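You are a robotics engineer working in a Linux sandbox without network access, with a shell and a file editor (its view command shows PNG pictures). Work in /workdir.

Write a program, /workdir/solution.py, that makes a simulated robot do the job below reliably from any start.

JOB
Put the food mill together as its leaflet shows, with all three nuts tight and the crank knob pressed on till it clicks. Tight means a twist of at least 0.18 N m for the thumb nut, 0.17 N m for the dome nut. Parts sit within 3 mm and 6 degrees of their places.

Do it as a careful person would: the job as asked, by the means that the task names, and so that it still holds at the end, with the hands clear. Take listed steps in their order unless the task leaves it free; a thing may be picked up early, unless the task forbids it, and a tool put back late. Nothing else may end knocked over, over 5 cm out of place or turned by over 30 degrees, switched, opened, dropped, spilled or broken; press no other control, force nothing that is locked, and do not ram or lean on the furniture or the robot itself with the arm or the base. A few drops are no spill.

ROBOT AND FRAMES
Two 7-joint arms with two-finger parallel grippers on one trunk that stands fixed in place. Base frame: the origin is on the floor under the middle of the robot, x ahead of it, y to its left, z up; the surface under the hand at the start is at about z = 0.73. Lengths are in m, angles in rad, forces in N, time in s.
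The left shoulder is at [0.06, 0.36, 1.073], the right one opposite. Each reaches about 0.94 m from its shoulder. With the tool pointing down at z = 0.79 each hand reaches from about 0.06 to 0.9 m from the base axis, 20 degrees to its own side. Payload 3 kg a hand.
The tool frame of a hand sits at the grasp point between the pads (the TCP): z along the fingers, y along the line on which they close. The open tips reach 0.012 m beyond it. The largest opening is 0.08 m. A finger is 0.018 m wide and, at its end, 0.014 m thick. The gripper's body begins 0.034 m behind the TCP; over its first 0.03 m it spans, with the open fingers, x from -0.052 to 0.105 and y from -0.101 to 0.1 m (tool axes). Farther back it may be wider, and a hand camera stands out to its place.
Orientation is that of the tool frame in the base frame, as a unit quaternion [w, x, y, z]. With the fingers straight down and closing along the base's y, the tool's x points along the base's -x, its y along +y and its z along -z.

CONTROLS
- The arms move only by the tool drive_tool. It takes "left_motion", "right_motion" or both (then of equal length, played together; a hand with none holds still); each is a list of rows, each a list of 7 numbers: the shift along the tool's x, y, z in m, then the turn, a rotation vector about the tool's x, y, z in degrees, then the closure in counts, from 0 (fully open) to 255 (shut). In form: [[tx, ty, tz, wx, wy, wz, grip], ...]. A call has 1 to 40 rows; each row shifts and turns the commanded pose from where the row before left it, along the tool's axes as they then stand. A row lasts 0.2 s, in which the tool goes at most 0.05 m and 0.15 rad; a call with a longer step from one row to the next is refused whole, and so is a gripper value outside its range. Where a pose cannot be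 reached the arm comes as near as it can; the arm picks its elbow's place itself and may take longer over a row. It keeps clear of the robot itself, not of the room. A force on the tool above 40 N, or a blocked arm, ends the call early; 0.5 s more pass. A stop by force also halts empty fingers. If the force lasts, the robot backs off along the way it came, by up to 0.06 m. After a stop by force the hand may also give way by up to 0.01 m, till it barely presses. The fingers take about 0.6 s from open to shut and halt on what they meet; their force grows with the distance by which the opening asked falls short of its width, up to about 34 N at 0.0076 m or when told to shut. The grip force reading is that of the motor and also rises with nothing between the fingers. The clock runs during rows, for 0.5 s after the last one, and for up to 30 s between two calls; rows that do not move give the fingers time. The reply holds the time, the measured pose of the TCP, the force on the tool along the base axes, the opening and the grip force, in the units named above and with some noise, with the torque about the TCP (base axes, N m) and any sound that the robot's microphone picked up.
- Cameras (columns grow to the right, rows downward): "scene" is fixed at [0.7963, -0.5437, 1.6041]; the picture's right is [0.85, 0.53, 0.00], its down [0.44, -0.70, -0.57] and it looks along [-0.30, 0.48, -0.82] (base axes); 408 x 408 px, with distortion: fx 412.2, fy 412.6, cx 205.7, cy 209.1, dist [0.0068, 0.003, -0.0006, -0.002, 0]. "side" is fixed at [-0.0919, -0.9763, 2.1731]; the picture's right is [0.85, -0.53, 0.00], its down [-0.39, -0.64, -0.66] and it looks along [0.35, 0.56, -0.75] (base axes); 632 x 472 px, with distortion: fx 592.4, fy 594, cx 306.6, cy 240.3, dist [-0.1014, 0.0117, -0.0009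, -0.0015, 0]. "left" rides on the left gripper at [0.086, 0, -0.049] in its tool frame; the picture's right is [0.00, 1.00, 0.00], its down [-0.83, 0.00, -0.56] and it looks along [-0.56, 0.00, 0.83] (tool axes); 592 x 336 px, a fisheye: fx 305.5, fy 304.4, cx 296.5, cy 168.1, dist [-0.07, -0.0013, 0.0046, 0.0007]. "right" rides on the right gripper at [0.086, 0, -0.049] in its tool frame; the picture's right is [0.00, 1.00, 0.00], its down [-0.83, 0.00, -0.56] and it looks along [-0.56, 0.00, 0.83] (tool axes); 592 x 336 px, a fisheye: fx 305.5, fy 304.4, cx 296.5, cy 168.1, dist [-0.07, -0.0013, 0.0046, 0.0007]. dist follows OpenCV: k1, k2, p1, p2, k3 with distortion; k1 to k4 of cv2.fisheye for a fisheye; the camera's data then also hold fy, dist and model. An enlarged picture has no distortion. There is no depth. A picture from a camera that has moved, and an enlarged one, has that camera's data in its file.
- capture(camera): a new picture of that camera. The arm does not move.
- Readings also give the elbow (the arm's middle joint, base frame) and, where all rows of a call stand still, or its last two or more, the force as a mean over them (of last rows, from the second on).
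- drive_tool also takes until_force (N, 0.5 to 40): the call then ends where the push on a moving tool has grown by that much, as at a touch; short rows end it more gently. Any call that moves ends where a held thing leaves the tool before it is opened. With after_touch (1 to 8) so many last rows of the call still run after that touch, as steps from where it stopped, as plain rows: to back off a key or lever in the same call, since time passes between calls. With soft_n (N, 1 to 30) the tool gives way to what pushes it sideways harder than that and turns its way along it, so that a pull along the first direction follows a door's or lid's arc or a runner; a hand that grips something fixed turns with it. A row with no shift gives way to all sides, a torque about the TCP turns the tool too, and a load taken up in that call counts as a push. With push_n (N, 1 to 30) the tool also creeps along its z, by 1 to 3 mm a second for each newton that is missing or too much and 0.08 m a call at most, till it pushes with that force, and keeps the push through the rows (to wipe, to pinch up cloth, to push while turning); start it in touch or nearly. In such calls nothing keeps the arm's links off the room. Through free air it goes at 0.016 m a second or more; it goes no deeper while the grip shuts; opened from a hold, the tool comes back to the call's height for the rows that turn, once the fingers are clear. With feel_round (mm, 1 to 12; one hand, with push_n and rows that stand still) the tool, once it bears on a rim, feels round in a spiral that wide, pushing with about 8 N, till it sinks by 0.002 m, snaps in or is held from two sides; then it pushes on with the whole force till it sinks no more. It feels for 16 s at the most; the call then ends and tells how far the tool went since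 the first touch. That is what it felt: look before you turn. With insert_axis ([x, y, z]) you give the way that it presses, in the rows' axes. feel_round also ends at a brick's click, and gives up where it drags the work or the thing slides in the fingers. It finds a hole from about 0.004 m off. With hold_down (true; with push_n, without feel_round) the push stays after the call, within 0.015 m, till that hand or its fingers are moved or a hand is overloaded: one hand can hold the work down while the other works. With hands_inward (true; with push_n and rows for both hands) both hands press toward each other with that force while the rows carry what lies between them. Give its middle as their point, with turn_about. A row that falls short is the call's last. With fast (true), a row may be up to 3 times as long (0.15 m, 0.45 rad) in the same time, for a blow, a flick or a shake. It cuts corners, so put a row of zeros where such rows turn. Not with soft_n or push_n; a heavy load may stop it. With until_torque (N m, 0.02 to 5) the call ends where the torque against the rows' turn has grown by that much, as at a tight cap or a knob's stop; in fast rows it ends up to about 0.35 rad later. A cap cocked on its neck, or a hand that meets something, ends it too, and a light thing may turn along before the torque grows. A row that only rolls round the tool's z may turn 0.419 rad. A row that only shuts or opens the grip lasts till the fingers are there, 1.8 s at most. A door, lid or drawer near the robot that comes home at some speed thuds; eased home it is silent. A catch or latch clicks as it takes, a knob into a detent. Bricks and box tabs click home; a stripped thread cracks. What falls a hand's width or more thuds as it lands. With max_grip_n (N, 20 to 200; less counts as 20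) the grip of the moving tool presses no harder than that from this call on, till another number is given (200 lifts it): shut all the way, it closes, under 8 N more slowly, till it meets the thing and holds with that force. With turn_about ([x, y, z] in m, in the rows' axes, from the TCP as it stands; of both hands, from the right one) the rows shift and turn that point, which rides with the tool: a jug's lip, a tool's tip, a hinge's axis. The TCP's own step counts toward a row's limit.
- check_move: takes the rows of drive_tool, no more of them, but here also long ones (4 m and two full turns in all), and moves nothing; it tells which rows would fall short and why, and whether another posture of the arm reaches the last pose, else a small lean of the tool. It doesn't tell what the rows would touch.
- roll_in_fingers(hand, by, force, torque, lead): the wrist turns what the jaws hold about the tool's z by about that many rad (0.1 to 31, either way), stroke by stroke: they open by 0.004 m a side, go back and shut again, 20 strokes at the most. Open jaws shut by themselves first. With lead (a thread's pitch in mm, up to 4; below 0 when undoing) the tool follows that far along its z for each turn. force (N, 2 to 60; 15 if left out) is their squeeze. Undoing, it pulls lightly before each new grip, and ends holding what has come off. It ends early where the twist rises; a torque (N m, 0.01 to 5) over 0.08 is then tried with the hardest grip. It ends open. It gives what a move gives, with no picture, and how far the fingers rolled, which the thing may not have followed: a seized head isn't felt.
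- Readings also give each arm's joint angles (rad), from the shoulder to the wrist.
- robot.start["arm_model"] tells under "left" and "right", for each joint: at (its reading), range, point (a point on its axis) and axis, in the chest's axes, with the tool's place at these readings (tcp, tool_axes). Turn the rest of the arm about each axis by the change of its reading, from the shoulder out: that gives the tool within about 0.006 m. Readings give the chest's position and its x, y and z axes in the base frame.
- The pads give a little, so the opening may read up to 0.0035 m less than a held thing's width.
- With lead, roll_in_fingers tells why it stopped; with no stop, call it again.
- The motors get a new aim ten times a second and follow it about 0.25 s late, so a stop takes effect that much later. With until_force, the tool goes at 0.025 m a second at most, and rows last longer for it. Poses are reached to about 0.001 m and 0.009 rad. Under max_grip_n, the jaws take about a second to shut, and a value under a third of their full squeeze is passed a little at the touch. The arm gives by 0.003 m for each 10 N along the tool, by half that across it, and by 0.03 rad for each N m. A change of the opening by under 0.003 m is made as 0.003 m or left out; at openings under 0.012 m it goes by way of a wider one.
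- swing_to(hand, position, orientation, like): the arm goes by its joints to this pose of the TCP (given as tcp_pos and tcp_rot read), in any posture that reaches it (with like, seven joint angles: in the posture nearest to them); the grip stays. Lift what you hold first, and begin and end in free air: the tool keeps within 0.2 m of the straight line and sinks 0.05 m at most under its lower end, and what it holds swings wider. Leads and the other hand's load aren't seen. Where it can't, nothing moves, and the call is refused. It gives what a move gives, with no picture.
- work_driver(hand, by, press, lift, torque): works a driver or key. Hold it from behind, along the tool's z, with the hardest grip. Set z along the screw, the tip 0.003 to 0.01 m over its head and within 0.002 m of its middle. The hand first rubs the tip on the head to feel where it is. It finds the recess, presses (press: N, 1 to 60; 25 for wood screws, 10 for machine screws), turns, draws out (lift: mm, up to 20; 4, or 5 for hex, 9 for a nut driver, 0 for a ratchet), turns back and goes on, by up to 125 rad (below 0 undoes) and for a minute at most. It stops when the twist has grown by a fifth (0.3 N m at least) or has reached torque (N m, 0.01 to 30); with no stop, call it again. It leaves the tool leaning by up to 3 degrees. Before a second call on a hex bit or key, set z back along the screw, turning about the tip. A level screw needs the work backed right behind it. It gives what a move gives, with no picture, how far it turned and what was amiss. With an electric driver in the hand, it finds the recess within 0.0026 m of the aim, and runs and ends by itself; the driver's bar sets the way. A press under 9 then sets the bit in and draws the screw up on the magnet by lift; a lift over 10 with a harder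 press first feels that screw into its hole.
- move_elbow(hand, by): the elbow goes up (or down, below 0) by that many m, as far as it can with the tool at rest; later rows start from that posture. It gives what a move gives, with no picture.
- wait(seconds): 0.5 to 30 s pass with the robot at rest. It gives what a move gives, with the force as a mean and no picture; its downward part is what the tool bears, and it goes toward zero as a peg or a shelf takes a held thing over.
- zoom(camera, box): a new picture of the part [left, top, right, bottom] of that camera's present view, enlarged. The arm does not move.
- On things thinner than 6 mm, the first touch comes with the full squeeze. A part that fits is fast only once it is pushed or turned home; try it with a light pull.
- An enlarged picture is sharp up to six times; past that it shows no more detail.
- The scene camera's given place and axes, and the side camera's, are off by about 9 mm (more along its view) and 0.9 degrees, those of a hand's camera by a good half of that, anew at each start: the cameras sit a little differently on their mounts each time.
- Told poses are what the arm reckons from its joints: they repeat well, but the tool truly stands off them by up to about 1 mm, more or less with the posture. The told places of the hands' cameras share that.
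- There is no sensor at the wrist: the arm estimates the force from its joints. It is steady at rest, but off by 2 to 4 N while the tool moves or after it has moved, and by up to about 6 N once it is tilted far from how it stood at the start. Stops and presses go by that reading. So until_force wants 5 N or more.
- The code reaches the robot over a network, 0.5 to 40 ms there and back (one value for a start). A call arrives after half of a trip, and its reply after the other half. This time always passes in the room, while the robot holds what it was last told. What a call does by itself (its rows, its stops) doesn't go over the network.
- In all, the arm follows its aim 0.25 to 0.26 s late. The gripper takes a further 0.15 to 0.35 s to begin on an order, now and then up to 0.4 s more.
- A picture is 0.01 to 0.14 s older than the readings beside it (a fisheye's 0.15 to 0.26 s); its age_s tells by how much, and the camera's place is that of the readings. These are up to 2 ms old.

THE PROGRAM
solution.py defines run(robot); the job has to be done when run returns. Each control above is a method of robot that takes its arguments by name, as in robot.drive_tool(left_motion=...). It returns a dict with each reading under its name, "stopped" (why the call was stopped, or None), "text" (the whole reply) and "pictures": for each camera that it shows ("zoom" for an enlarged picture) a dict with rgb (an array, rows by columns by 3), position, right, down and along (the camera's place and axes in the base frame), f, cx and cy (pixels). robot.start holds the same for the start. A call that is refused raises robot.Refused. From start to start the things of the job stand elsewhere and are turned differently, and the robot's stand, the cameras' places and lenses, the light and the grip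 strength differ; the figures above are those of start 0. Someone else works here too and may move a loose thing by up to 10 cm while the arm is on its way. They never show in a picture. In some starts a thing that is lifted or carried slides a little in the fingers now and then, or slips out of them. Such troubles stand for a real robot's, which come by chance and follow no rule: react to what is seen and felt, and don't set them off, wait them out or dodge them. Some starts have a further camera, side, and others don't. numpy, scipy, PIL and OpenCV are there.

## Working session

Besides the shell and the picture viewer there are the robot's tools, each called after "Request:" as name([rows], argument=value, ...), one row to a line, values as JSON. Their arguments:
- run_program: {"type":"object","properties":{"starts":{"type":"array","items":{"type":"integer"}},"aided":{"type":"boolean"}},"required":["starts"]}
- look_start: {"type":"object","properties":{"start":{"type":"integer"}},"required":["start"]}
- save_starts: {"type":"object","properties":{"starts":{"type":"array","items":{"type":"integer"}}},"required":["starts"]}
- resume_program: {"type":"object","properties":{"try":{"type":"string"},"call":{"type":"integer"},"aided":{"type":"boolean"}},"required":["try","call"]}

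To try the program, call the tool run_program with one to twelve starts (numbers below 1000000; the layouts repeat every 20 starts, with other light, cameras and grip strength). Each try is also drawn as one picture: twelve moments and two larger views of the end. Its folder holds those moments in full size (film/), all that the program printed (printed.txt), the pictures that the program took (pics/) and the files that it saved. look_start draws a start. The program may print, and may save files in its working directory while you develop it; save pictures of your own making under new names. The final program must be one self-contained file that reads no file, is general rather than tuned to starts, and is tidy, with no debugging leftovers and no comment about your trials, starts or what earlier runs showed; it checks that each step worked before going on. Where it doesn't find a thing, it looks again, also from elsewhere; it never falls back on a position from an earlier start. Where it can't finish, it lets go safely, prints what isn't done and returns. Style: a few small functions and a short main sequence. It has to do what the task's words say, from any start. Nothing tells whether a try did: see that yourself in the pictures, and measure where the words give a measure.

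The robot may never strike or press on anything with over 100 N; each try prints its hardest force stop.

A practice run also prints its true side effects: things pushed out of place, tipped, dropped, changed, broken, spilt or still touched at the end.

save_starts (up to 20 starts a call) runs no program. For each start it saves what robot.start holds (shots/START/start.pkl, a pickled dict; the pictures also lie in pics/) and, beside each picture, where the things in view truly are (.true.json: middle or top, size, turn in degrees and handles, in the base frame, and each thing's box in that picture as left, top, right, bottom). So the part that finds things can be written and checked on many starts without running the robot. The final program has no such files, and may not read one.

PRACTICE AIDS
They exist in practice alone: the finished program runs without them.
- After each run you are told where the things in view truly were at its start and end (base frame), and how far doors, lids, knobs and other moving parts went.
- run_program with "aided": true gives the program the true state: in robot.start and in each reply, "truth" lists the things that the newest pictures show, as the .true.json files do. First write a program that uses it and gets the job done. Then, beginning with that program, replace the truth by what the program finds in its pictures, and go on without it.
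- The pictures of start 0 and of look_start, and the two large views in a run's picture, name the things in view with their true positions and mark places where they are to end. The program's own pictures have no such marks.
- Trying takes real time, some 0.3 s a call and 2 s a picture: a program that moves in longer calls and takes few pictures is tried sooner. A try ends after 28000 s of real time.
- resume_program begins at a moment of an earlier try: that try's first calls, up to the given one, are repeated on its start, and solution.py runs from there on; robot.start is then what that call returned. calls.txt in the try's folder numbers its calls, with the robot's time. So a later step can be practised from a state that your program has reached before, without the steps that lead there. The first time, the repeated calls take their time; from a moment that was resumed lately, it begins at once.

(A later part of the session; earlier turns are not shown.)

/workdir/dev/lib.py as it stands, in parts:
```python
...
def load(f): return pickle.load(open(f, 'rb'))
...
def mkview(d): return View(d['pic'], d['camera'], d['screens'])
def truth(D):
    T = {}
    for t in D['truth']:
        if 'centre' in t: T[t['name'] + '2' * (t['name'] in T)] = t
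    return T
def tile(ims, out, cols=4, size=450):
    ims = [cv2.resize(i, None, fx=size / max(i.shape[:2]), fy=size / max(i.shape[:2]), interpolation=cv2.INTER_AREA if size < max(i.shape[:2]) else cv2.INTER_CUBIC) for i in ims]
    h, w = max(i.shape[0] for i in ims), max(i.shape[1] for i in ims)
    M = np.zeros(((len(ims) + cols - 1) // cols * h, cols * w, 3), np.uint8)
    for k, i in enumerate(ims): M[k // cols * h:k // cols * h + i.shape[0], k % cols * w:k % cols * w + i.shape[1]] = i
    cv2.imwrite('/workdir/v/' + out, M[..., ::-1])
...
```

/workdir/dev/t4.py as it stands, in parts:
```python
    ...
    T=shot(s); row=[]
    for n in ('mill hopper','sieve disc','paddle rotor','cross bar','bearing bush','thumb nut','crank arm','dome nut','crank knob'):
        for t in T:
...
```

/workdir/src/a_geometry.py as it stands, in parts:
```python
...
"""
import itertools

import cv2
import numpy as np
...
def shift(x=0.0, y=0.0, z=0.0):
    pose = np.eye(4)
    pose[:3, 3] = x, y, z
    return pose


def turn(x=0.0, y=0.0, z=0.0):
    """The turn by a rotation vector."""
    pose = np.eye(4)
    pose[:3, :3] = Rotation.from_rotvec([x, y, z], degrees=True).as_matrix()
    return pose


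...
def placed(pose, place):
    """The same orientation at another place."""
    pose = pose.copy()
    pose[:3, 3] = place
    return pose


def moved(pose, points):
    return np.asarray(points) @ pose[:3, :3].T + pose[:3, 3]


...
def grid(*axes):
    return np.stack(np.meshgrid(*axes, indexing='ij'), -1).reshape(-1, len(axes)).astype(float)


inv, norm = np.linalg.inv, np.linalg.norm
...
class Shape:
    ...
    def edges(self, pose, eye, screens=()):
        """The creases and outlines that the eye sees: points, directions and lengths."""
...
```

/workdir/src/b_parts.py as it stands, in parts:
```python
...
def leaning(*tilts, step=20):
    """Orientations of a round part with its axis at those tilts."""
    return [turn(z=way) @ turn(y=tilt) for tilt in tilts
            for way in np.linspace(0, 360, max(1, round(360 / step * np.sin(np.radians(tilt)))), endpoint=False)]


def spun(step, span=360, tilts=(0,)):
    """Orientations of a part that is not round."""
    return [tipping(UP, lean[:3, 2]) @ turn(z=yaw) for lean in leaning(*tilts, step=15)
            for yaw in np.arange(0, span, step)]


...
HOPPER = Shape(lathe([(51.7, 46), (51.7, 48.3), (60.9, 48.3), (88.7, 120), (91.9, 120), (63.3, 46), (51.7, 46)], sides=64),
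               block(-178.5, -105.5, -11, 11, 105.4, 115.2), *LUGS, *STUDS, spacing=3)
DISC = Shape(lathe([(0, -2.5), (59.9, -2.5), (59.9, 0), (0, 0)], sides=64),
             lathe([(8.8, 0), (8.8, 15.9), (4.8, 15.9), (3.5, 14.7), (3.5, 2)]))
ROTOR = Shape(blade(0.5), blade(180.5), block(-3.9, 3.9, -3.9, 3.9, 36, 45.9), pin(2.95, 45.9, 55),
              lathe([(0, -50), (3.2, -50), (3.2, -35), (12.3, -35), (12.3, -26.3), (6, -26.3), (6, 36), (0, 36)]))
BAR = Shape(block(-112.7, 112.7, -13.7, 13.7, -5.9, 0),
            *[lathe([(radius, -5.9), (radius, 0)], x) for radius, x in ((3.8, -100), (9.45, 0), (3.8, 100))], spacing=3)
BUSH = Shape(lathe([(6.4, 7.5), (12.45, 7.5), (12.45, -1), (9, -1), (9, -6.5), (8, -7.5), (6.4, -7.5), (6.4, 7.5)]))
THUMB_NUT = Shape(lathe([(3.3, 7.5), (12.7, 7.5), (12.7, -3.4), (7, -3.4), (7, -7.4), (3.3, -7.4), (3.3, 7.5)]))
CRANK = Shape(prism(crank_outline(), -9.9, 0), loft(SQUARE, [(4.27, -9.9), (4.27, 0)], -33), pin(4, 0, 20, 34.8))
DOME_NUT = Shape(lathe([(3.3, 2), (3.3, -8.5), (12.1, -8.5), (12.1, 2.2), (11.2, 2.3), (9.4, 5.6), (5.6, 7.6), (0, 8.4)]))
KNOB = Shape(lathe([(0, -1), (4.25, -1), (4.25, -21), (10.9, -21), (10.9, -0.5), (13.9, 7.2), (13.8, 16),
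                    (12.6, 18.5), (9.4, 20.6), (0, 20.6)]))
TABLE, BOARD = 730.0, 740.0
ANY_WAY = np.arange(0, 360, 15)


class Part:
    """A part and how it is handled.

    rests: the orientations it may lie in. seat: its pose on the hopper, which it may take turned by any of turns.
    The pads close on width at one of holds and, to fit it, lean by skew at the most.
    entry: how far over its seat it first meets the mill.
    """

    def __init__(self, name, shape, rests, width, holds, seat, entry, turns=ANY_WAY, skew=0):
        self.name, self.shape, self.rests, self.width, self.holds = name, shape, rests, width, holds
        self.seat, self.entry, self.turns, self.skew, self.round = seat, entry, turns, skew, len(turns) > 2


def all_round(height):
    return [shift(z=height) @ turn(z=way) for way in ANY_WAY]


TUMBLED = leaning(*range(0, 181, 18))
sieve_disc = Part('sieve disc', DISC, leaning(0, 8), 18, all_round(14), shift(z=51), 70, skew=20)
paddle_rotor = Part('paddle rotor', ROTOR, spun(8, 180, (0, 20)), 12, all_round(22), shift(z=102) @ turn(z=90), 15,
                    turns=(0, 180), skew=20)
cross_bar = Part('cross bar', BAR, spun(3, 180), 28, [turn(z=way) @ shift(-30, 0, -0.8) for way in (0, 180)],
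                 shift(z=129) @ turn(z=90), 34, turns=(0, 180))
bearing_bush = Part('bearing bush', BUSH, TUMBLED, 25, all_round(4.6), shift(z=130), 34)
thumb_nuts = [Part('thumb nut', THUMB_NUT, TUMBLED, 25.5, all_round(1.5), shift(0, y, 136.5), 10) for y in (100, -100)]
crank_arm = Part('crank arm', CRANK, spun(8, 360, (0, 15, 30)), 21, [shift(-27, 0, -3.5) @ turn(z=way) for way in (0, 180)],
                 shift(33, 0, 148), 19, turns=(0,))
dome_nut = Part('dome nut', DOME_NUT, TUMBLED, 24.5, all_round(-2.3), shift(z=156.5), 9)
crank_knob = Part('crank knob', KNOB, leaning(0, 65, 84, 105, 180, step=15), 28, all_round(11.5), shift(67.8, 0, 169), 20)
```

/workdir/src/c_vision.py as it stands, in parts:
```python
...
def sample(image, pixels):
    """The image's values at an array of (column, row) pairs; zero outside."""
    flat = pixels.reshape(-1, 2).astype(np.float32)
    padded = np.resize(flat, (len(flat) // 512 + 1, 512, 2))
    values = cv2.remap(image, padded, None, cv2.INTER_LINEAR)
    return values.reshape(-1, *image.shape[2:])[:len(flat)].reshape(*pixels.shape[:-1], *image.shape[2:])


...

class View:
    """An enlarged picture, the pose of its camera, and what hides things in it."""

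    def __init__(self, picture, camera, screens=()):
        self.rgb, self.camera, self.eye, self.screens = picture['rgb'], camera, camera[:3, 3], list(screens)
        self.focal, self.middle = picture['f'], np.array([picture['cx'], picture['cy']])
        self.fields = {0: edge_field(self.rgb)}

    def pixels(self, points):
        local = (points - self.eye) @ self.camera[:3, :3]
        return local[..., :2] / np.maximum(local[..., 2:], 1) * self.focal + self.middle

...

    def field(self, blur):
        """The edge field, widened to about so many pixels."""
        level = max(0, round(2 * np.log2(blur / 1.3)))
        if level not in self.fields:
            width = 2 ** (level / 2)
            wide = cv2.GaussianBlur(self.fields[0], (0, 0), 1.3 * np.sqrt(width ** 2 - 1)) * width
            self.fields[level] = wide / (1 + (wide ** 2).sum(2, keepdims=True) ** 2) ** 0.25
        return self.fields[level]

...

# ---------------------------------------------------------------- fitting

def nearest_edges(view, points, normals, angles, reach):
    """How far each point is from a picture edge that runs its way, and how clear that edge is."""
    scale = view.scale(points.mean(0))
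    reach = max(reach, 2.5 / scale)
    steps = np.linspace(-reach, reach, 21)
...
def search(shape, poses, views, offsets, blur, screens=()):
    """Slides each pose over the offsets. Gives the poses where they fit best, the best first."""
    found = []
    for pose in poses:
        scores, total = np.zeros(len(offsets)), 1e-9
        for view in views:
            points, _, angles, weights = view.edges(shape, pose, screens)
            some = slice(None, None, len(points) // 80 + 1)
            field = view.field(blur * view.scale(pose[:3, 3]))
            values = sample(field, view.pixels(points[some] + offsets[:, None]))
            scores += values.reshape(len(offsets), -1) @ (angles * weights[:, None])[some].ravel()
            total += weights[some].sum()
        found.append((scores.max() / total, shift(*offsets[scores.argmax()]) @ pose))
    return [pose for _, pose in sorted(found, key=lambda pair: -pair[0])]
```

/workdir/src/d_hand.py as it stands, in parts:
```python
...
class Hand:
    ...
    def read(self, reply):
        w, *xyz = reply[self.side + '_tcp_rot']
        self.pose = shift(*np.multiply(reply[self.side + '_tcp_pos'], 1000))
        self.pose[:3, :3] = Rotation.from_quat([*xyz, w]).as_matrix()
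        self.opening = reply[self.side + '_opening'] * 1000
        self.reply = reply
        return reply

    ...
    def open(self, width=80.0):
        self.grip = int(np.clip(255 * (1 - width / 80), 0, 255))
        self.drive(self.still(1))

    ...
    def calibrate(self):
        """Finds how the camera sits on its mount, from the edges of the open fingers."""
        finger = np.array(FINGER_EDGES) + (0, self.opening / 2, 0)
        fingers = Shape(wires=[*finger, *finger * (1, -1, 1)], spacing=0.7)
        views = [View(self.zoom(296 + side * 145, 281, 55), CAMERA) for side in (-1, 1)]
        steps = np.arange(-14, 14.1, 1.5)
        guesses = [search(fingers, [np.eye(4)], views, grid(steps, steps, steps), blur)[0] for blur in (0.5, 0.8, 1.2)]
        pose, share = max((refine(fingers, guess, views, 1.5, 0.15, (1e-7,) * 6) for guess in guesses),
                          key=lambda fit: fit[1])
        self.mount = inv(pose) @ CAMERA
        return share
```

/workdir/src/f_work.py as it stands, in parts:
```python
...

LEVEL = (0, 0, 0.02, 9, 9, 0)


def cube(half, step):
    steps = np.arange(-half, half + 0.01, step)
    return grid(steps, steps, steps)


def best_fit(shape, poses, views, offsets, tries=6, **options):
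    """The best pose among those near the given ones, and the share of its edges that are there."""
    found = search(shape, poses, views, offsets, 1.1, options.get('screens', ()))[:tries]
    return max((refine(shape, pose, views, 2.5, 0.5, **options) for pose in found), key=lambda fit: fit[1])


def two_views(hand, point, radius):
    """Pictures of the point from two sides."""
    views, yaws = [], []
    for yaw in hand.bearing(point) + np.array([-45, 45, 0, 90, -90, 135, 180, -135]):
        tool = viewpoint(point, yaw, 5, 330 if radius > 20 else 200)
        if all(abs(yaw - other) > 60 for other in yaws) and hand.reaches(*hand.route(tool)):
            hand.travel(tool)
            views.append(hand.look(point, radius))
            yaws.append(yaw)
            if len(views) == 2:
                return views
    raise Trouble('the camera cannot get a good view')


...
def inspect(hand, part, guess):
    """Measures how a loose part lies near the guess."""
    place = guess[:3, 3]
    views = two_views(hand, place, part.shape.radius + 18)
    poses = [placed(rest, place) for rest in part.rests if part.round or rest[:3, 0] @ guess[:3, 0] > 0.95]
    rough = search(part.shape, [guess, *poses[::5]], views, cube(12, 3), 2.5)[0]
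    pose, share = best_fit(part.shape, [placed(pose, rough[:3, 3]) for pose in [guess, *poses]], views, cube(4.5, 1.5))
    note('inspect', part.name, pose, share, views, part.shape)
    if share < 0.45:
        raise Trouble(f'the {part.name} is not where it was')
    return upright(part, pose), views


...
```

```bash
cd /workdir/dev; cat > sv.py <<'EOF'
from lib import *
def surveys():
    out={}
    for s in (0,1,3,4,6,7,8,9,10,11,13,15,16,19): out[f'g{s}']=sorted(glob.glob(f'/workdir/runs/00[67]_start{s}/D.pkl'))[-1]
    for f in sorted(glob.glob('/workdir/runs/*/ring*.pkl')): out['r'+f.split('/')[-2].replace('_start','_')+f.split('ring')[-1][:-4]]=f
    return out
def get(k):
    D=load(surveys()[k]); V=[mkview(v) for v in D['views']] if 'views' in D else [mkview(D[f's{h}{k}']) for h in 'rl' for k in range(4)]
    return V,truth(D)
EOF
cat > t5.py <<'EOF'
from sv import *
names=('sieve disc','paddle rotor','cross bar','bearing bush','thumb nut','thumb nut2','crank arm','dome nut','crank knob')
ims=[]
for k in ('g0','g1','g6','g9','g10','g11','g15','g19','r008_3','r008_11'):
    V,T=get(k); row=[]
    for n in names[3:]:
        if n not in T: ims+=[np.zeros((80,80,3),'u1')]*2; continue
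        c=np.array(T[n]['centre'])*1e3
        vs=sorted(V,key=lambda v:norm(v.pixels(c)-v.middle-(0,-60)))[:2]
        ims+=[cv2.getRectSubPix(v.rgb,(80,80),tuple(map(float,v.pixels(c)))) for v in vs]
    print(k,V[0].rgb.shape,V[0].focal,np.median([np.percentile(v.rgb.reshape(-1,3),85,axis=0) for v in V],0))
tile(ims,'a.png',12,130)
EOF
python t5.py
```

```text
g0 (592, 592, 3) 392.3 [182. 179. 179.]
g1 (592, 592, 3) 392.3 [178.  178.  181.5]
g6 (592, 592, 3) 392.3 [184.5 172.  167.5]
g9 (592, 592, 3) 392.3 [204.5 191.  186.5]
g10 (592, 592, 3) 392.3 [215. 211. 202.]
g11 (592, 592, 3) 392.3 [228.  217.5 216.5]
g15 (592, 592, 3) 392.3 [192.  176.5 173. ]
g19 (592, 592, 3) 392.3 [213.5 192.5 189. ]
r008_3 (592, 592, 3) 390.4 [177.5 174.  175. ]
r008_11 (592, 592, 3) 390.4 [219.5 205.5 200. ]
```

View /workdir/v/a.png

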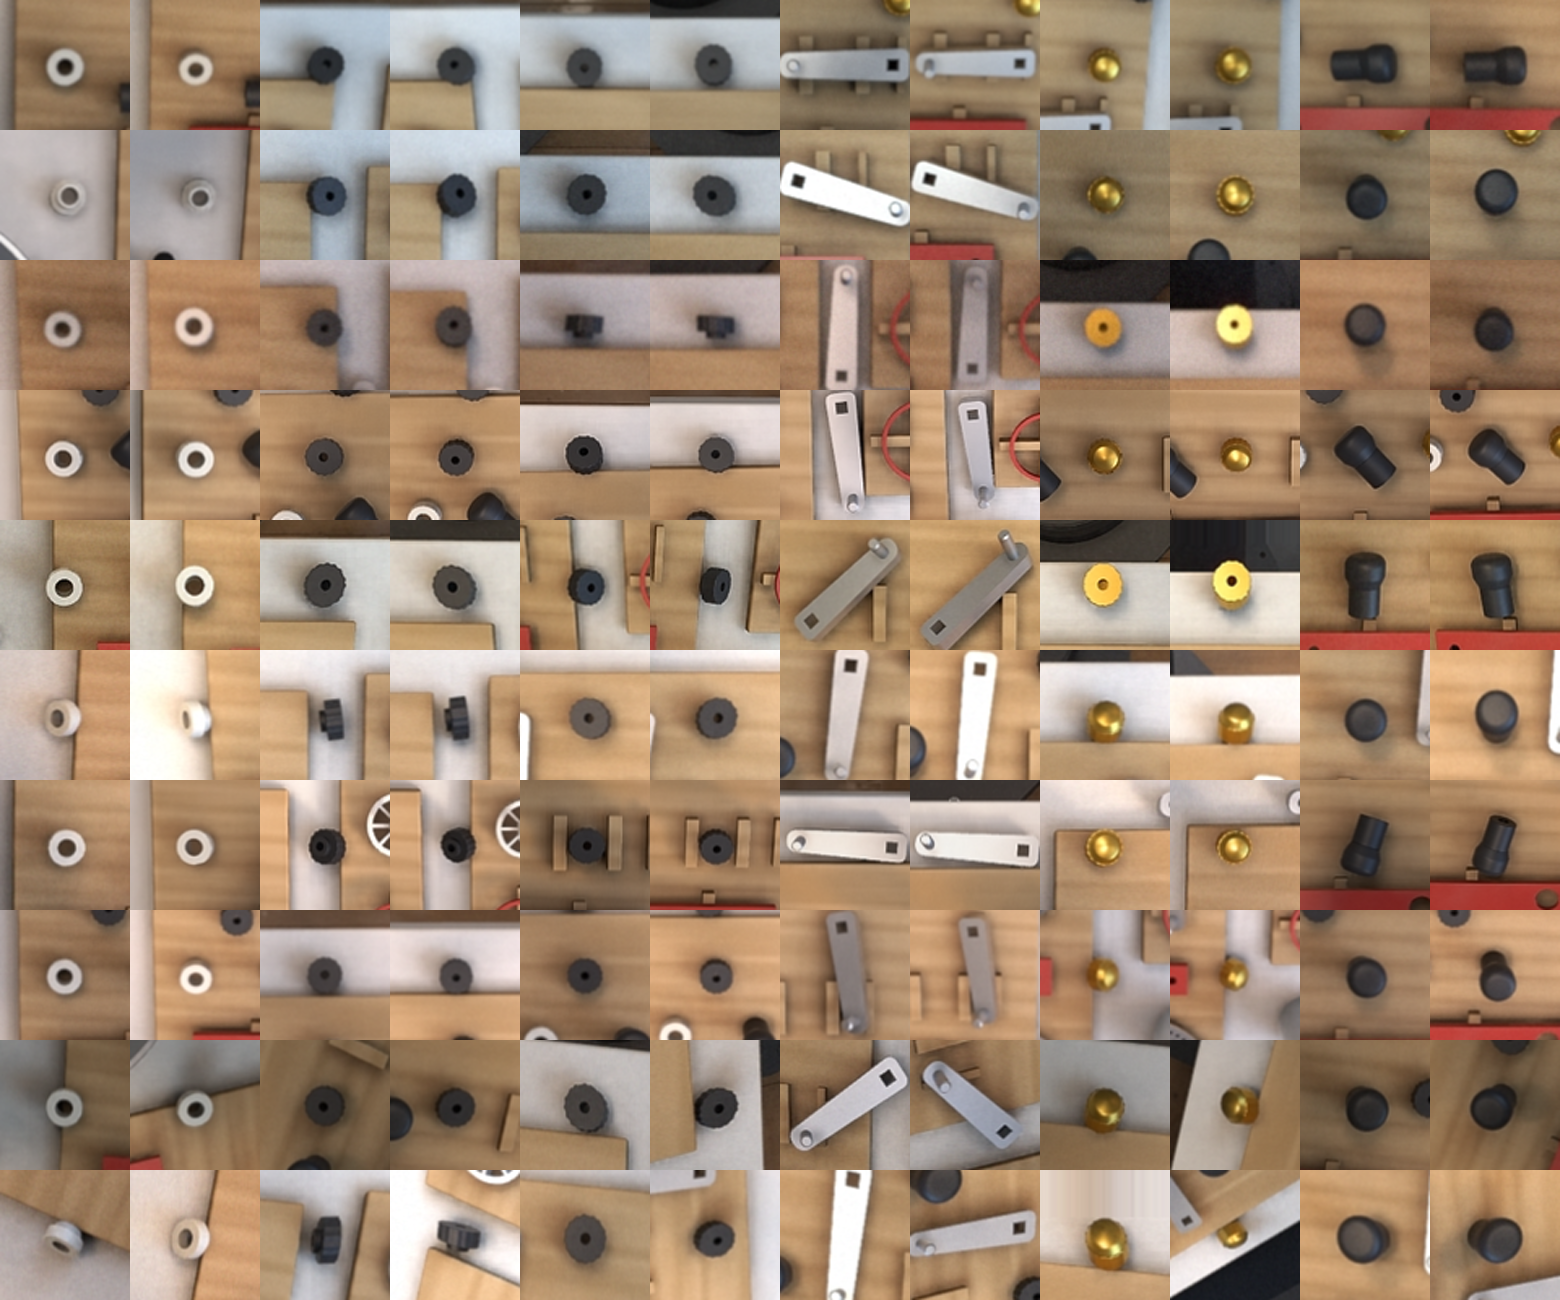

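```bash
cd /workdir; python - <<'EOF'
p='src/c_vision.py'; s=open(p).read()
s=s.replace('''"""Slides each pose over the offsets. Gives the poses where they fit best, the best first."""''','''"""Slides each pose over the offsets. Gives the scores and the poses where they fit best, the best first."""''')
s=s.replace("    return [pose for _, pose in sorted(found, key=lambda pair: -pair[0])]","    return sorted(found, key=lambda pair: -pair[0])")
open(p,'w').write(s)
p='src/d_hand.py'; s=open(p).read()
s=s.replace("grid(steps, steps, steps), blur)[0] for","grid(steps, steps, steps), blur)[0][1] for")
open(p,'w').write(s)
p='src/f_work.py'; s=open(p).read()
s=s.replace("for pose in found), key","for _, pose in found), key").replace("cube(12, 3), 2.5)[0]","cube(12, 3), 2.5)[0][1]")
open(p,'w').write(s)
EOF
cat > dev/det.py <<'EOF'
from sv import *
def tints(rgb):
    r, g, b = (cv2.GaussianBlur(rgb.astype(np.float32), (0, 0), 1) / np.percentile(rgb, 88, axis=(0, 1))).transpose(2, 0, 1) + 0.02
    return dict(black=(g < 0.52) & (b > 0.75 * r), gold=(b < 0.5 * g) & (g > 0.55 * r), red=(g < 0.55 * r) & (b > 0.7 * g),
                pale=(g > 0.25) & (b > 0.78 * r), wood=(b < 0.75 * r) & (b > 0.5 * g) & (g > 0.55 * r))
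if __name__=='__main__':
    ims=[]
    for k in ('g0','g6','g15','r008_11'):
        V,T=get(k)
        for v in V[1],V[-3]:
            t=tints(v.rgb); im=np.zeros_like(v.rgb)
            for n,c in dict(pale=(200,200,200),wood=(120,80,30),black=(0,0,255),gold=(255,255,0),red=(255,0,0)).items(): im[t[n]]=c
            ims+=[v.rgb,im]
    tile(ims,'a.png',4,380)
EOF
cd dev; python det.py
```

```text
(no output)
```

View /workdir/v/a.png

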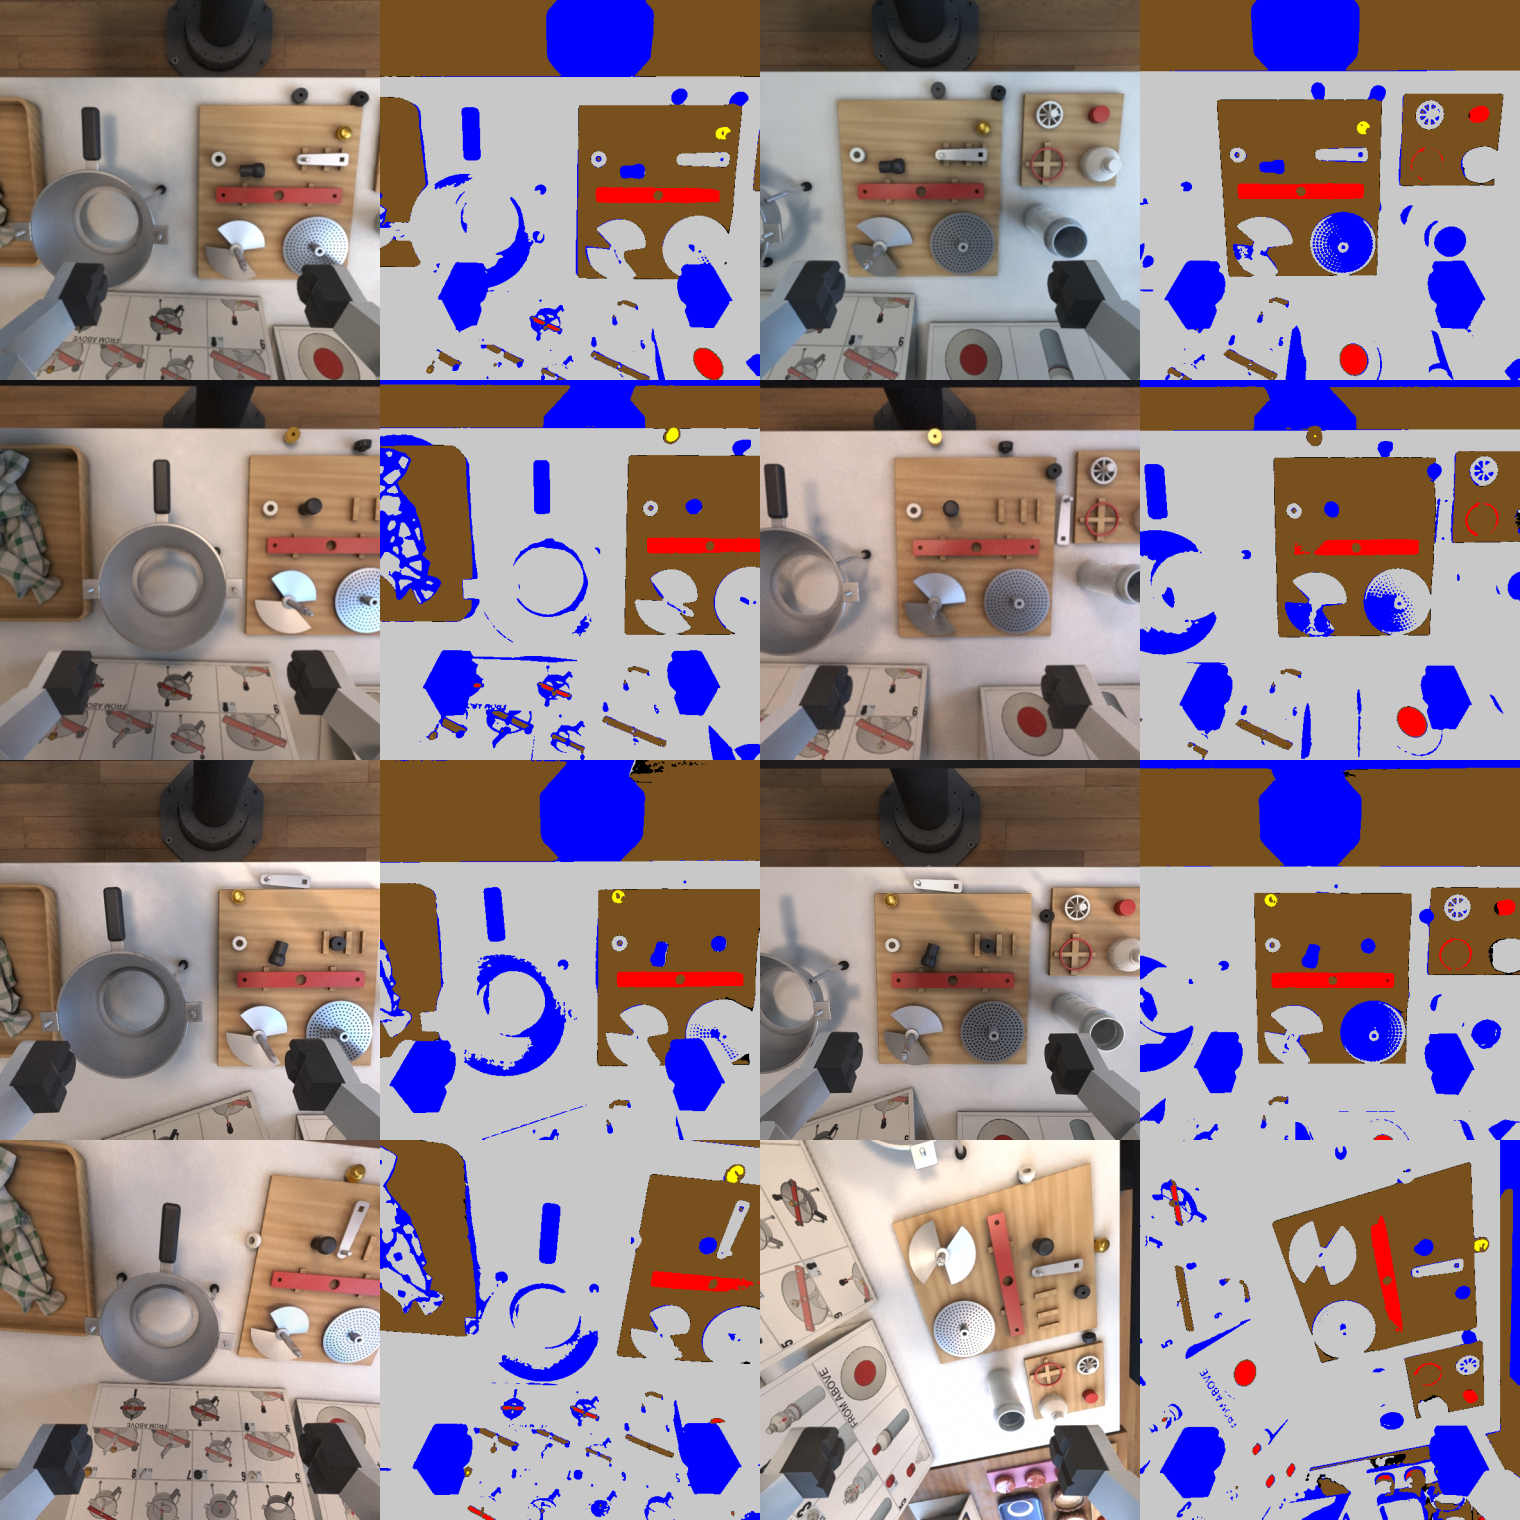

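```bash
cd /workdir/dev; cat > t6.py <<'EOF'
from sv import *
for k in surveys():
    V,T=get(k); out=[]
    N=[cv2.GaussianBlur(v.rgb.astype('f4'),(0,0),1)/np.percentile(v.rgb,88,axis=(0,1)).astype('f4')+.02 for v in V]
    for n,rad in (('mill parts board',100),('dome nut',7),('cross bar',12),('thumb nut',7),('crank knob',7),('bearing bush',9),('crank arm',4)):
        if n not in T: continue
        P=np.array(T[n]['centre'])*1e3+grid(np.linspace(-rad,rad,9),np.linspace(-rad,rad,9),[2])
        S=np.concatenate([sample(a,v.pixels(P)) for a,v in zip(N,V)]); S=S[S.min(1)>0.01]
        out.append(f'{n.split()[-2][:4]} {np.median(S[:,1]):.2f} {np.median(S[:,1]/S[:,0]):.2f} {np.median(S[:,2]/S[:,1]):.2f}')
    print(k.ljust(8),' | '.join(out))
EOF
python t6.py
```

```text
g0       part 0.63 0.85 0.79 | dome 0.74 0.81 0.45 | cros 0.33 0.48 0.86 | thum 0.25 1.03 1.05 | cran 0.25 0.99 0.99 | bear 0.95 0.99 0.95 | cran 1.01 0.99 1.00
g1       part 0.65 0.83 0.78 | dome 0.65 0.79 0.43 | cros 0.35 0.51 0.87 | thum 0.27 1.09 1.13 | cran 0.31 0.98 0.99 | bear 0.85 0.98 0.95 | cran 1.14 0.98 0.98
g3       part 0.64 0.84 0.77 | dome 0.52 0.83 0.46 | cros 0.36 0.54 0.85 | thum 0.34 0.97 0.98 | cran 0.35 0.99 0.98 | bear 0.95 0.99 0.95 | cran 1.04 1.04 1.05
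g4       part 0.60 0.85 0.79 | dome 0.76 0.84 0.47 | cros 0.34 0.48 0.88 | thum 0.35 1.00 1.04 | cran 0.26 0.96 0.97 | bear 0.88 0.99 0.94 | cran 1.04 1.03 1.01
g6       part 0.63 0.82 0.78 | dome 0.77 0.77 0.42 | cros 0.34 0.50 0.84 | thum 0.32 0.97 1.00 | cran 0.33 0.95 0.98 | bear 0.91 0.96 0.93 | cran 1.13 0.99 1.01
g7       part 0.65 0.83 0.77 | dome 0.74 0.84 0.49 | cros 0.37 0.51 0.83 | thum 0.34 0.99 1.05 | cran 0.33 0.96 0.97 | bear 0.96 0.97 0.93 | cran 1.10 1.08 1.05
g8       part 0.60 0.85 0.78 | dome 0.78 0.84 0.47 | cros 0.32 0.48 0.86 | thum 0.33 1.04 1.03 | cran 0.33 1.01 1.01 | bear 0.93 1.01 0.95 | cran 0.98 1.02 1.00
g9       part 0.60 0.85 0.79 | dome 0.68 0.82 0.45 | cros 0.31 0.48 0.86 | thum 0.33 0.98 1.00 | cran 0.34 1.06 1.10 | bear 0.92 0.99 0.94 | cran 1.08 1.03 1.02
g10      part 0.62 0.83 0.78 | dome 0.85 0.81 0.44 | cros 0.37 0.51 0.83 | thum 0.32 0.99 1.01 | cran 0.28 1.02 1.05 | bear 0.95 1.00 0.96 | cran 0.62 0.97 0.95
g11      part 0.66 0.82 0.78 | dome 0.48 0.81 0.49 | cros 0.38 0.51 0.83 | thum 0.28 0.96 0.99 | cran 0.34 0.93 0.96 | bear 0.89 0.95 0.91 | cran 1.03 1.01 0.99
g13      part 0.64 0.83 0.77 | dome 0.52 0.81 0.45 | cros 0.32 0.42 0.84 | thum 0.36 0.98 0.99 | cran 0.32 0.97 0.98 | bear 0.99 0.97 0.93 | cran 1.14 0.97 0.97
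g15      part 0.64 0.85 0.79 | dome 0.77 0.84 0.48 | cros 0.32 0.45 0.85 | thum 0.21 0.97 0.99 | cran 0.31 1.01 1.01 | bear 0.96 0.98 0.94 | cran 1.22 1.04 0.98
g16      part 0.65 0.84 0.79 | dome 0.72 0.83 0.50 | cros 0.32 0.49 0.87 | thum 0.38 0.99 1.02 | cran 0.30 0.99 1.02 | bear 0.88 0.98 0.95 | cran 1.07 1.02 1.01
g19      part 0.62 0.85 0.79 | dome 0.60 0.87 0.53 | cros 0.35 0.50 0.88 | thum 0.34 0.98 1.01 | cran 0.30 0.97 0.99 | bear 0.94 1.00 0.95 | cran 0.81 0.98 0.98
r008_11  part 0.64 0.83 0.79 | dome 0.52 0.82 0.48 | cros 0.34 0.48 0.86 | thum 0.18 0.97 1.02 | cran 0.23 0.93 0.95 | bear 0.85 0.97 0.93 | cran 0.79 1.02 1.04
r008_3   part 0.63 0.83 0.76 | dome 0.54 0.81 0.46 | cros 0.36 0.57 0.85 | thum 0.30 0.97 0.96 | cran 0.25 0.96 0.98 | bear 0.78 1.01 0.96 | cran 0.88 1.06 1.08
```

```bash
cd /workdir; python - <<'EOF'
p='src/b_parts.py'; s=open(p).read()
i=s.index('TABLE, BOARD')
s=s[:i]+'''TABLE, BOARD = 730.0, 740.0
ANY_WAY = np.arange(0, 360, 15)


@dataclass(eq=False)
class Part:
    """A part and how it is handled."""
    name: str
    shape: Shape
    tint: str
    rests: list  # the orientations that it may lie in
    width: float = 0  # between the pads
    holds: list = ()  # where the pads may take it
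    seat: np.ndarray = None  # its pose on the hopper
    entry: float = 0  # how far over its seat it first meets the mill
    turns: tuple = tuple(ANY_WAY)  # it fits its seat turned by any of these
    skew: int = 0  # how far the hand may lean against it while fitting it
    floors: tuple = (TABLE, BOARD, BOARD + 8)  # the heights that its lowest edge may have

    @property
    def round(self):
        return len(self.turns) > 2


def all_round(height):
    return [shift(z=height) @ turn(z=way) for way in ANY_WAY]


TUMBLED = leaning(*range(0, 181, 18))
hopper = Part('hopper', HOPPER, 'pale', spun(4), turns=(0,), floors=(TABLE + 46,))
sieve_disc = Part('sieve disc', DISC, 'pale', leaning(0, 8), 18, all_round(14), shift(z=51), 70, skew=20)
paddle_rotor = Part('paddle rotor', ROTOR, 'pale', spun(8, 180, (0, 20)), 12, all_round(22),
                    shift(z=102) @ turn(z=90), 15, turns=(0, 180), skew=20)
cross_bar = Part('cross bar', BAR, 'red', spun(3, 180), 28, [turn(z=way) @ shift(-30, 0, -0.8) for way in (0, 180)],
                 shift(z=129) @ turn(z=90), 34, turns=(0, 180))
bearing_bush = Part('bearing bush', BUSH, 'pale', TUMBLED, 25, all_round(4.6), shift(z=130), 34)
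thumb_nuts = [Part('thumb nut', THUMB_NUT, 'black', TUMBLED, 25.5, all_round(1.5), shift(0, y, 136.5), 10)
              for y in (100, -100)]
crank_arm = Part('crank arm', CRANK, 'pale', spun(8, 360, (0, 15, 30)), 21,
                 [shift(-27, 0, -3.5) @ turn(z=way) for way in (0, 180)], shift(33, 0, 148), 19, turns=(0,))
dome_nut = Part('dome nut', DOME_NUT, 'gold', TUMBLED, 24.5, all_round(-2.3), shift(z=156.5), 9)
crank_knob = Part('crank knob', KNOB, 'black', leaning(0, 65, 84, 105, 180, step=15), 28, all_round(11.5),
                  shift(67.8, 0, 169), 20)


'''
open(p,'w').write(s)
p='src/a_geometry.py'; s=open(p).read()
s=s.replace("import itertools\n","import itertools\nfrom dataclasses import dataclass\n")
open(p,'w').write(s)
p='src/f_work.py'; s=open(p).read()
i=s.index('LEVEL = '); j=s.index('def two_views')
block=s[i:j]; s=s[:i]+s[j:]
open(p,'w').write(s)
p='src/c_vision.py'; s=open(p).read().rstrip('\n')+'\n\n\n'+block.replace('LEVEL = (0, 0, 0.02, 9, 9, 0)\n\n\n','')
s=s.replace("- fitting\n\n","- fitting\n\nLEVEL = (0, 0, 0.02, 9, 9, 0)\n\n\n")
s=s.replace('''class View:''','''def tint_mask(rgb, tint):
    """Where the picture has that colour, with the bench top taken as white."""
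    balanced = cv2.GaussianBlur(rgb.astype(np.float32), (0, 0), 1) / np.percentile(rgb, 88, axis=(0, 1)) + 0.02
    r, g, b = balanced.transpose(2, 0, 1)
    masks = {'pale': b > 0.78 * r, 'black': (b > 0.78 * r) & (g < 0.5), 'red': (g < 0.68 * r) & (b > 0.63 * g),
             'gold': (g > 0.68 * r) & (b < 0.63 * g), 'wood': (g > 0.68 * r) & (b > 0.63 * g) & (b < 0.78 * r)}
    return masks[tint].astype(np.float32)


class View:''')
open(p,'w').write(s)
EOF
cat > src/e_survey.py <<'EOF'
# ---------------------------------------------------------------- the survey of the bench

CORNER, CELL, CELLS = np.array([200, -480]), 2.0, (320, 500)
HEIGHTS = np.r_[728:790:3, 791:1005:5]


def from_plan(view, z):
    """The homography from the bench's plan at height z to the picture."""
    lens = np.array([[view.focal, 0, view.middle[0]], [0, view.focal, view.middle[1]], [0, 0, 1]])
    return lens @ view.camera[:3, :3].T @ np.c_[(0, CELL, 0), (CELL, 0, 0), (*CORNER, z) - view.eye]


def unhidden(view):
    """The pixels that the hand and its load leave free."""
    mask = np.pad(np.ones(np.subtract(view.rgb.shape[:2], 2), np.float32), 1)
    faces = np.concatenate(view.screens)
    for face in view.pixels(faces[((faces - view.eye) @ view.camera[:3, 2] > 5).all(1)]):
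        cv2.fillConvexPoly(mask, face.astype(np.int32), 0)
    return cv2.erode(mask, np.ones((9, 9)))


def point_cloud(views):
    """The places where the pictures agree on a pattern, better than anywhere else along their rays."""
    layers = []
    for view in views:
        grey = cv2.GaussianBlur(np.log(view.rgb.mean(2, dtype=np.float32) + 15), (0, 0), 1.2)
        detail = grey - cv2.GaussianBlur(grey, (0, 0), 3.5)
        detail /= np.sqrt(cv2.GaussianBlur(detail ** 2, (0, 0), 3) + 0.015 ** 2)
        layers.append(np.dstack([detail, detail ** 2, np.ones_like(detail)]) * unhidden(view)[..., None])
    scores = []
    for z in HEIGHTS:
        total, squares, count = cv2.split(sum(
            cv2.warpPerspective(layer, from_plan(view, z), CELLS[::-1], flags=cv2.INTER_LINEAR | cv2.WARP_INVERSE_MAP)
            for view, layer in zip(views, layers)))
        scores.append(cv2.GaussianBlur((total ** 2 - squares) / np.maximum(count * (count - 1), 12), (0, 0), 1.5))
    scores = np.array(scores)
    k, i, j = np.nonzero(scores > 0.25)
    points = np.c_[CORNER + CELL * np.c_[i, j], HEIGHTS[k]]
    rivals = np.array([sample(np.max([cv2.warpPerspective(score, from_plan(view, z), view.rgb.shape[1::-1])
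                                      for score, z in zip(scores, HEIGHTS)], 0), view.pixels(points)) for view in views])
    return points[((rivals > 0) & (scores[k, i, j] > 0.9 * rivals)).sum(0) >= 0.75 * (rivals > 0).sum(0)]


def votes(views, masks, points):
    """For each point the share of the pictures showing it in which it falls on the mask."""
    found, shown = sum(sample(np.dstack([mask * unhidden(view), unhidden(view)]), view.pixels(points))
                       for view, mask in zip(views, masks)).T
    return found / np.maximum(shown, 2.5)


def likely_places(part, views, step):
    """The places on the bench where the pictures have the part's colour and some edges."""
    lows = [moved(rest, part.shape.points)[:, 2].min() for rest in part.rests]
    heights = np.arange(min(part.floors) - max(lows), max(part.floors) - min(lows) + 5, 9)
    places = grid(*[np.arange(low, low + CELL * count, step) for low, count in zip(CORNER, CELLS)], heights)
    if part is hopper:
        return places
    masks = [(cv2.blur(tint_mask(view.rgb, part.tint), (19, 19)) > 0.3)
             & (cv2.blur(norm(view.field(1), axis=2), (23, 23)) > 0.06) for view in views]
    return places[votes(views, masks, places) > 0.6]


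def facing(views, place):
    """The pictures that show the place best."""
    return sorted(views, key=lambda view: -sample(cv2.blur(unhidden(view), (61, 61)), view.pixels(place)))[:5]


def sightings(part, views):
    """The poses at which the survey may show the part, the likeliest first."""
    step = 4 + part.shape.radius / 40
    places = likely_places(part, views, step)
    flat = [rest for rest in part.rests if part.round or rest[2, 2] > 0.99]
    flat = flat[::len(flat) // (12 if part.round or part is hopper else 64) + 1]
    tiles, rough = (places // (130, 130, 1000)), []
    for tile in np.unique(tiles, axis=0):
        some = places[(tiles == tile).all(1)]
        middle = some.mean(0)
        rough += search(part.shape, [placed(rest, middle) for rest in flat], facing(views, middle), some - middle, 0.6 * step)
    found = []
    for _, pose in sorted(rough, key=lambda pair: -pair[0]):
        if len(found) < 6 and all(norm(pose[:2, 3] - other[:2, 3]) > 16 for other, _ in found):
            poses = [placed(rest, pose[:3, 3]) for rest in part.rests
                     if part.round or part is hopper or abs(rest[:3, 0] @ pose[:3, 0]) > 0.85]
            found.append(best_fit(part.shape, poses, facing(views, pose[:3, 3]), cube(1.5 * step, step / 2), 3))
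    return sorted(found, key=lambda fit: -fit[1])


EOF
cat > dev/det.py <<'EOF'
from sv import *
import multiprocessing as mp
cv2.setNumThreads(1)
def job(k):
    V,T=get(k); row=[]
    for part in (hopper,sieve_disc,paddle_rotor,cross_bar,bearing_bush,thumb_nuts[0],crank_arm,dome_nut,crank_knob):
        C=[np.array(t['centre'])*1e3 for n,t in T.items() if n.replace('mill ','').startswith(part.name)]
        if part is hopper: C=[moved(shift(*C[0])@turn(z=T['mill hopper']['yaw']+90),(36,0,-69))]
        t=time.time(); F=sightings(part,V); t=time.time()-t
        ok=[min([norm(p[:2,3]-c[:2]) for c in C]+[999])<10 for p,_ in F]
        good=[f'{s:.2f}' for (p,s),o in zip(F,ok) if o][:len(C)]; bad=max([s for (p,s),o in zip(F,ok) if not o]+[0])
        row.append(f"{'' if all(ok[:len(C)]) and len(good)==len(C) else '!!'}{part.name.split()[-1 if part.name[0] in 'spcb' else 0][:4]} {','.join(good)}/{bad:.2f} {t:.0f}s")
    return k.ljust(7)+' | '.join(row)
if __name__=='__main__':
    with mp.Pool(2) as P:
        for r in P.imap(job,sys.argv[1:] or list(surveys())): print(r,flush=True)
EOF
cd dev; OMP_NUM_THREADS=1 OPENBLAS_NUM_THREADS=1 timeout 560 python det.py r008_11 g1 g6 g10
```

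```text
multiprocessing.pool.RemoteTraceback: 
"""
Traceback (most recent call last):
  File "/workdir/dev/det.py", line 9, in job
    t=time.time(); F=sightings(part,V); t=time.time()-t
                     ~~~~~~~~~^^^^^^^^
  File "<string>", line 78, in sightings
  File "<string>", line 65, in facing
  File "<string>", line 65, in <lambda>
  File "<string>", line 8, in sample
TypeError: reshape() takes exactly 1 argument (0 given)
"""

The above exception was the direct cause of the following exception:

Traceback (most recent call last):
  File "/workdir/dev/det.py", line 16, in <module>
    for r in P.imap(job,sys.argv[1:] or list(surveys())): print(r,flush=True)
             ~~~~~~^^^^^^^^^^^^^^^^^^^^^^^^^^^^^^^^^^^^^
TypeError: reshape() takes exactly 1 argument (0 given)
```

```bash
cd /workdir; python - <<'EOF'
p='src/c_vision.py'; s=open(p).read()
s=s.replace(".reshape(*pixels.shape[:-1], *image.shape[2:])",".reshape(pixels.shape[:-1] + image.shape[2:])")
s=s.replace('''    def field(self, blur):''','''    @cached_property
    def clear(self):
        """The pixels that the hand and its load leave free."""
        mask = np.pad(np.ones(np.subtract(self.rgb.shape[:2], 2), np.float32), 1)
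        faces = np.concatenate(self.screens)
        for face in self.pixels(faces[((faces - self.eye) @ self.camera[:3, 2] > 5).all(1)]):
            cv2.fillConvexPoly(mask, face.astype(np.int32), 0)
        return cv2.erode(mask, np.ones((9, 9)))

    def field(self, blur):''')
open(p,'w').write(s)
p='src/a_geometry.py'; s=open(p).read()
s=s.replace("from dataclasses import dataclass\n","from dataclasses import dataclass\nfrom functools import cached_property\n")
open(p,'w').write(s)
p='src/e_survey.py'; s=open(p).read()
i=s.index('def unhidden'); j=s.index('def point_cloud')
s=(s[:i]+s[j:]).replace('unhidden(view)','view.clear')
s=s.replace("""    return sorted(views, key=lambda view: -sample(cv2.blur(view.clear, (61, 61)), view.pixels(place)))[:5]""",
"""    around = place + grid((-50, 0, 50), (-50, 0, 50), (0,))
    return sorted(views, key=lambda view: norm(view.eye - place) / 100 - sample(view.clear, view.pixels(around)).sum())[:5]""")
open(p,'w').write(s)
EOF
cd dev; OMP_NUM_THREADS=1 OPENBLAS_NUM_THREADS=1 timeout 560 python det.py r008_11 g1 g6 g10
```

```text
r008_11hopp 0.80/0.40 76s | disc 0.95/0.51 7s | roto 0.89/0.53 41s | bar 0.89/0.69 5s | bush 0.77/0.76 23s | !!thum 0.96,0.68/0.79 7s | arm 0.87/0.52 82s | dome 0.81/0.00 1s | knob 0.95/0.72 5s
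g1     hopp 0.84/0.00 77s | disc 0.95/0.57 6s | roto 0.87/0.35 35s | bar 0.95/0.72 5s | !!bush /0.75 19s | thum 0.95,0.93/0.74 6s | arm 0.89/0.59 65s | dome 0.85/0.00 1s | knob 0.96/0.67 5s
g6     hopp 0.78/0.00 52s | disc 0.93/0.54 6s | roto 0.84/0.38 34s | bar 0.96/0.73 5s | bush 0.90/0.71 19s | thum 0.96,0.76/0.74 6s | arm 0.81/0.67 66s | dome 0.94/0.00 1s | knob 0.95/0.73 5s
g10    hopp 0.85/0.36 47s | disc 0.95/0.57 6s | roto 0.90/0.38 33s | bar 0.97/0.71 5s | bush 0.92/0.78 19s | thum 0.94,0.93/0.72 7s | arm 0.88/0.60 67s | dome 0.95/0.00 1s | knob 0.96/0.68 5s
```

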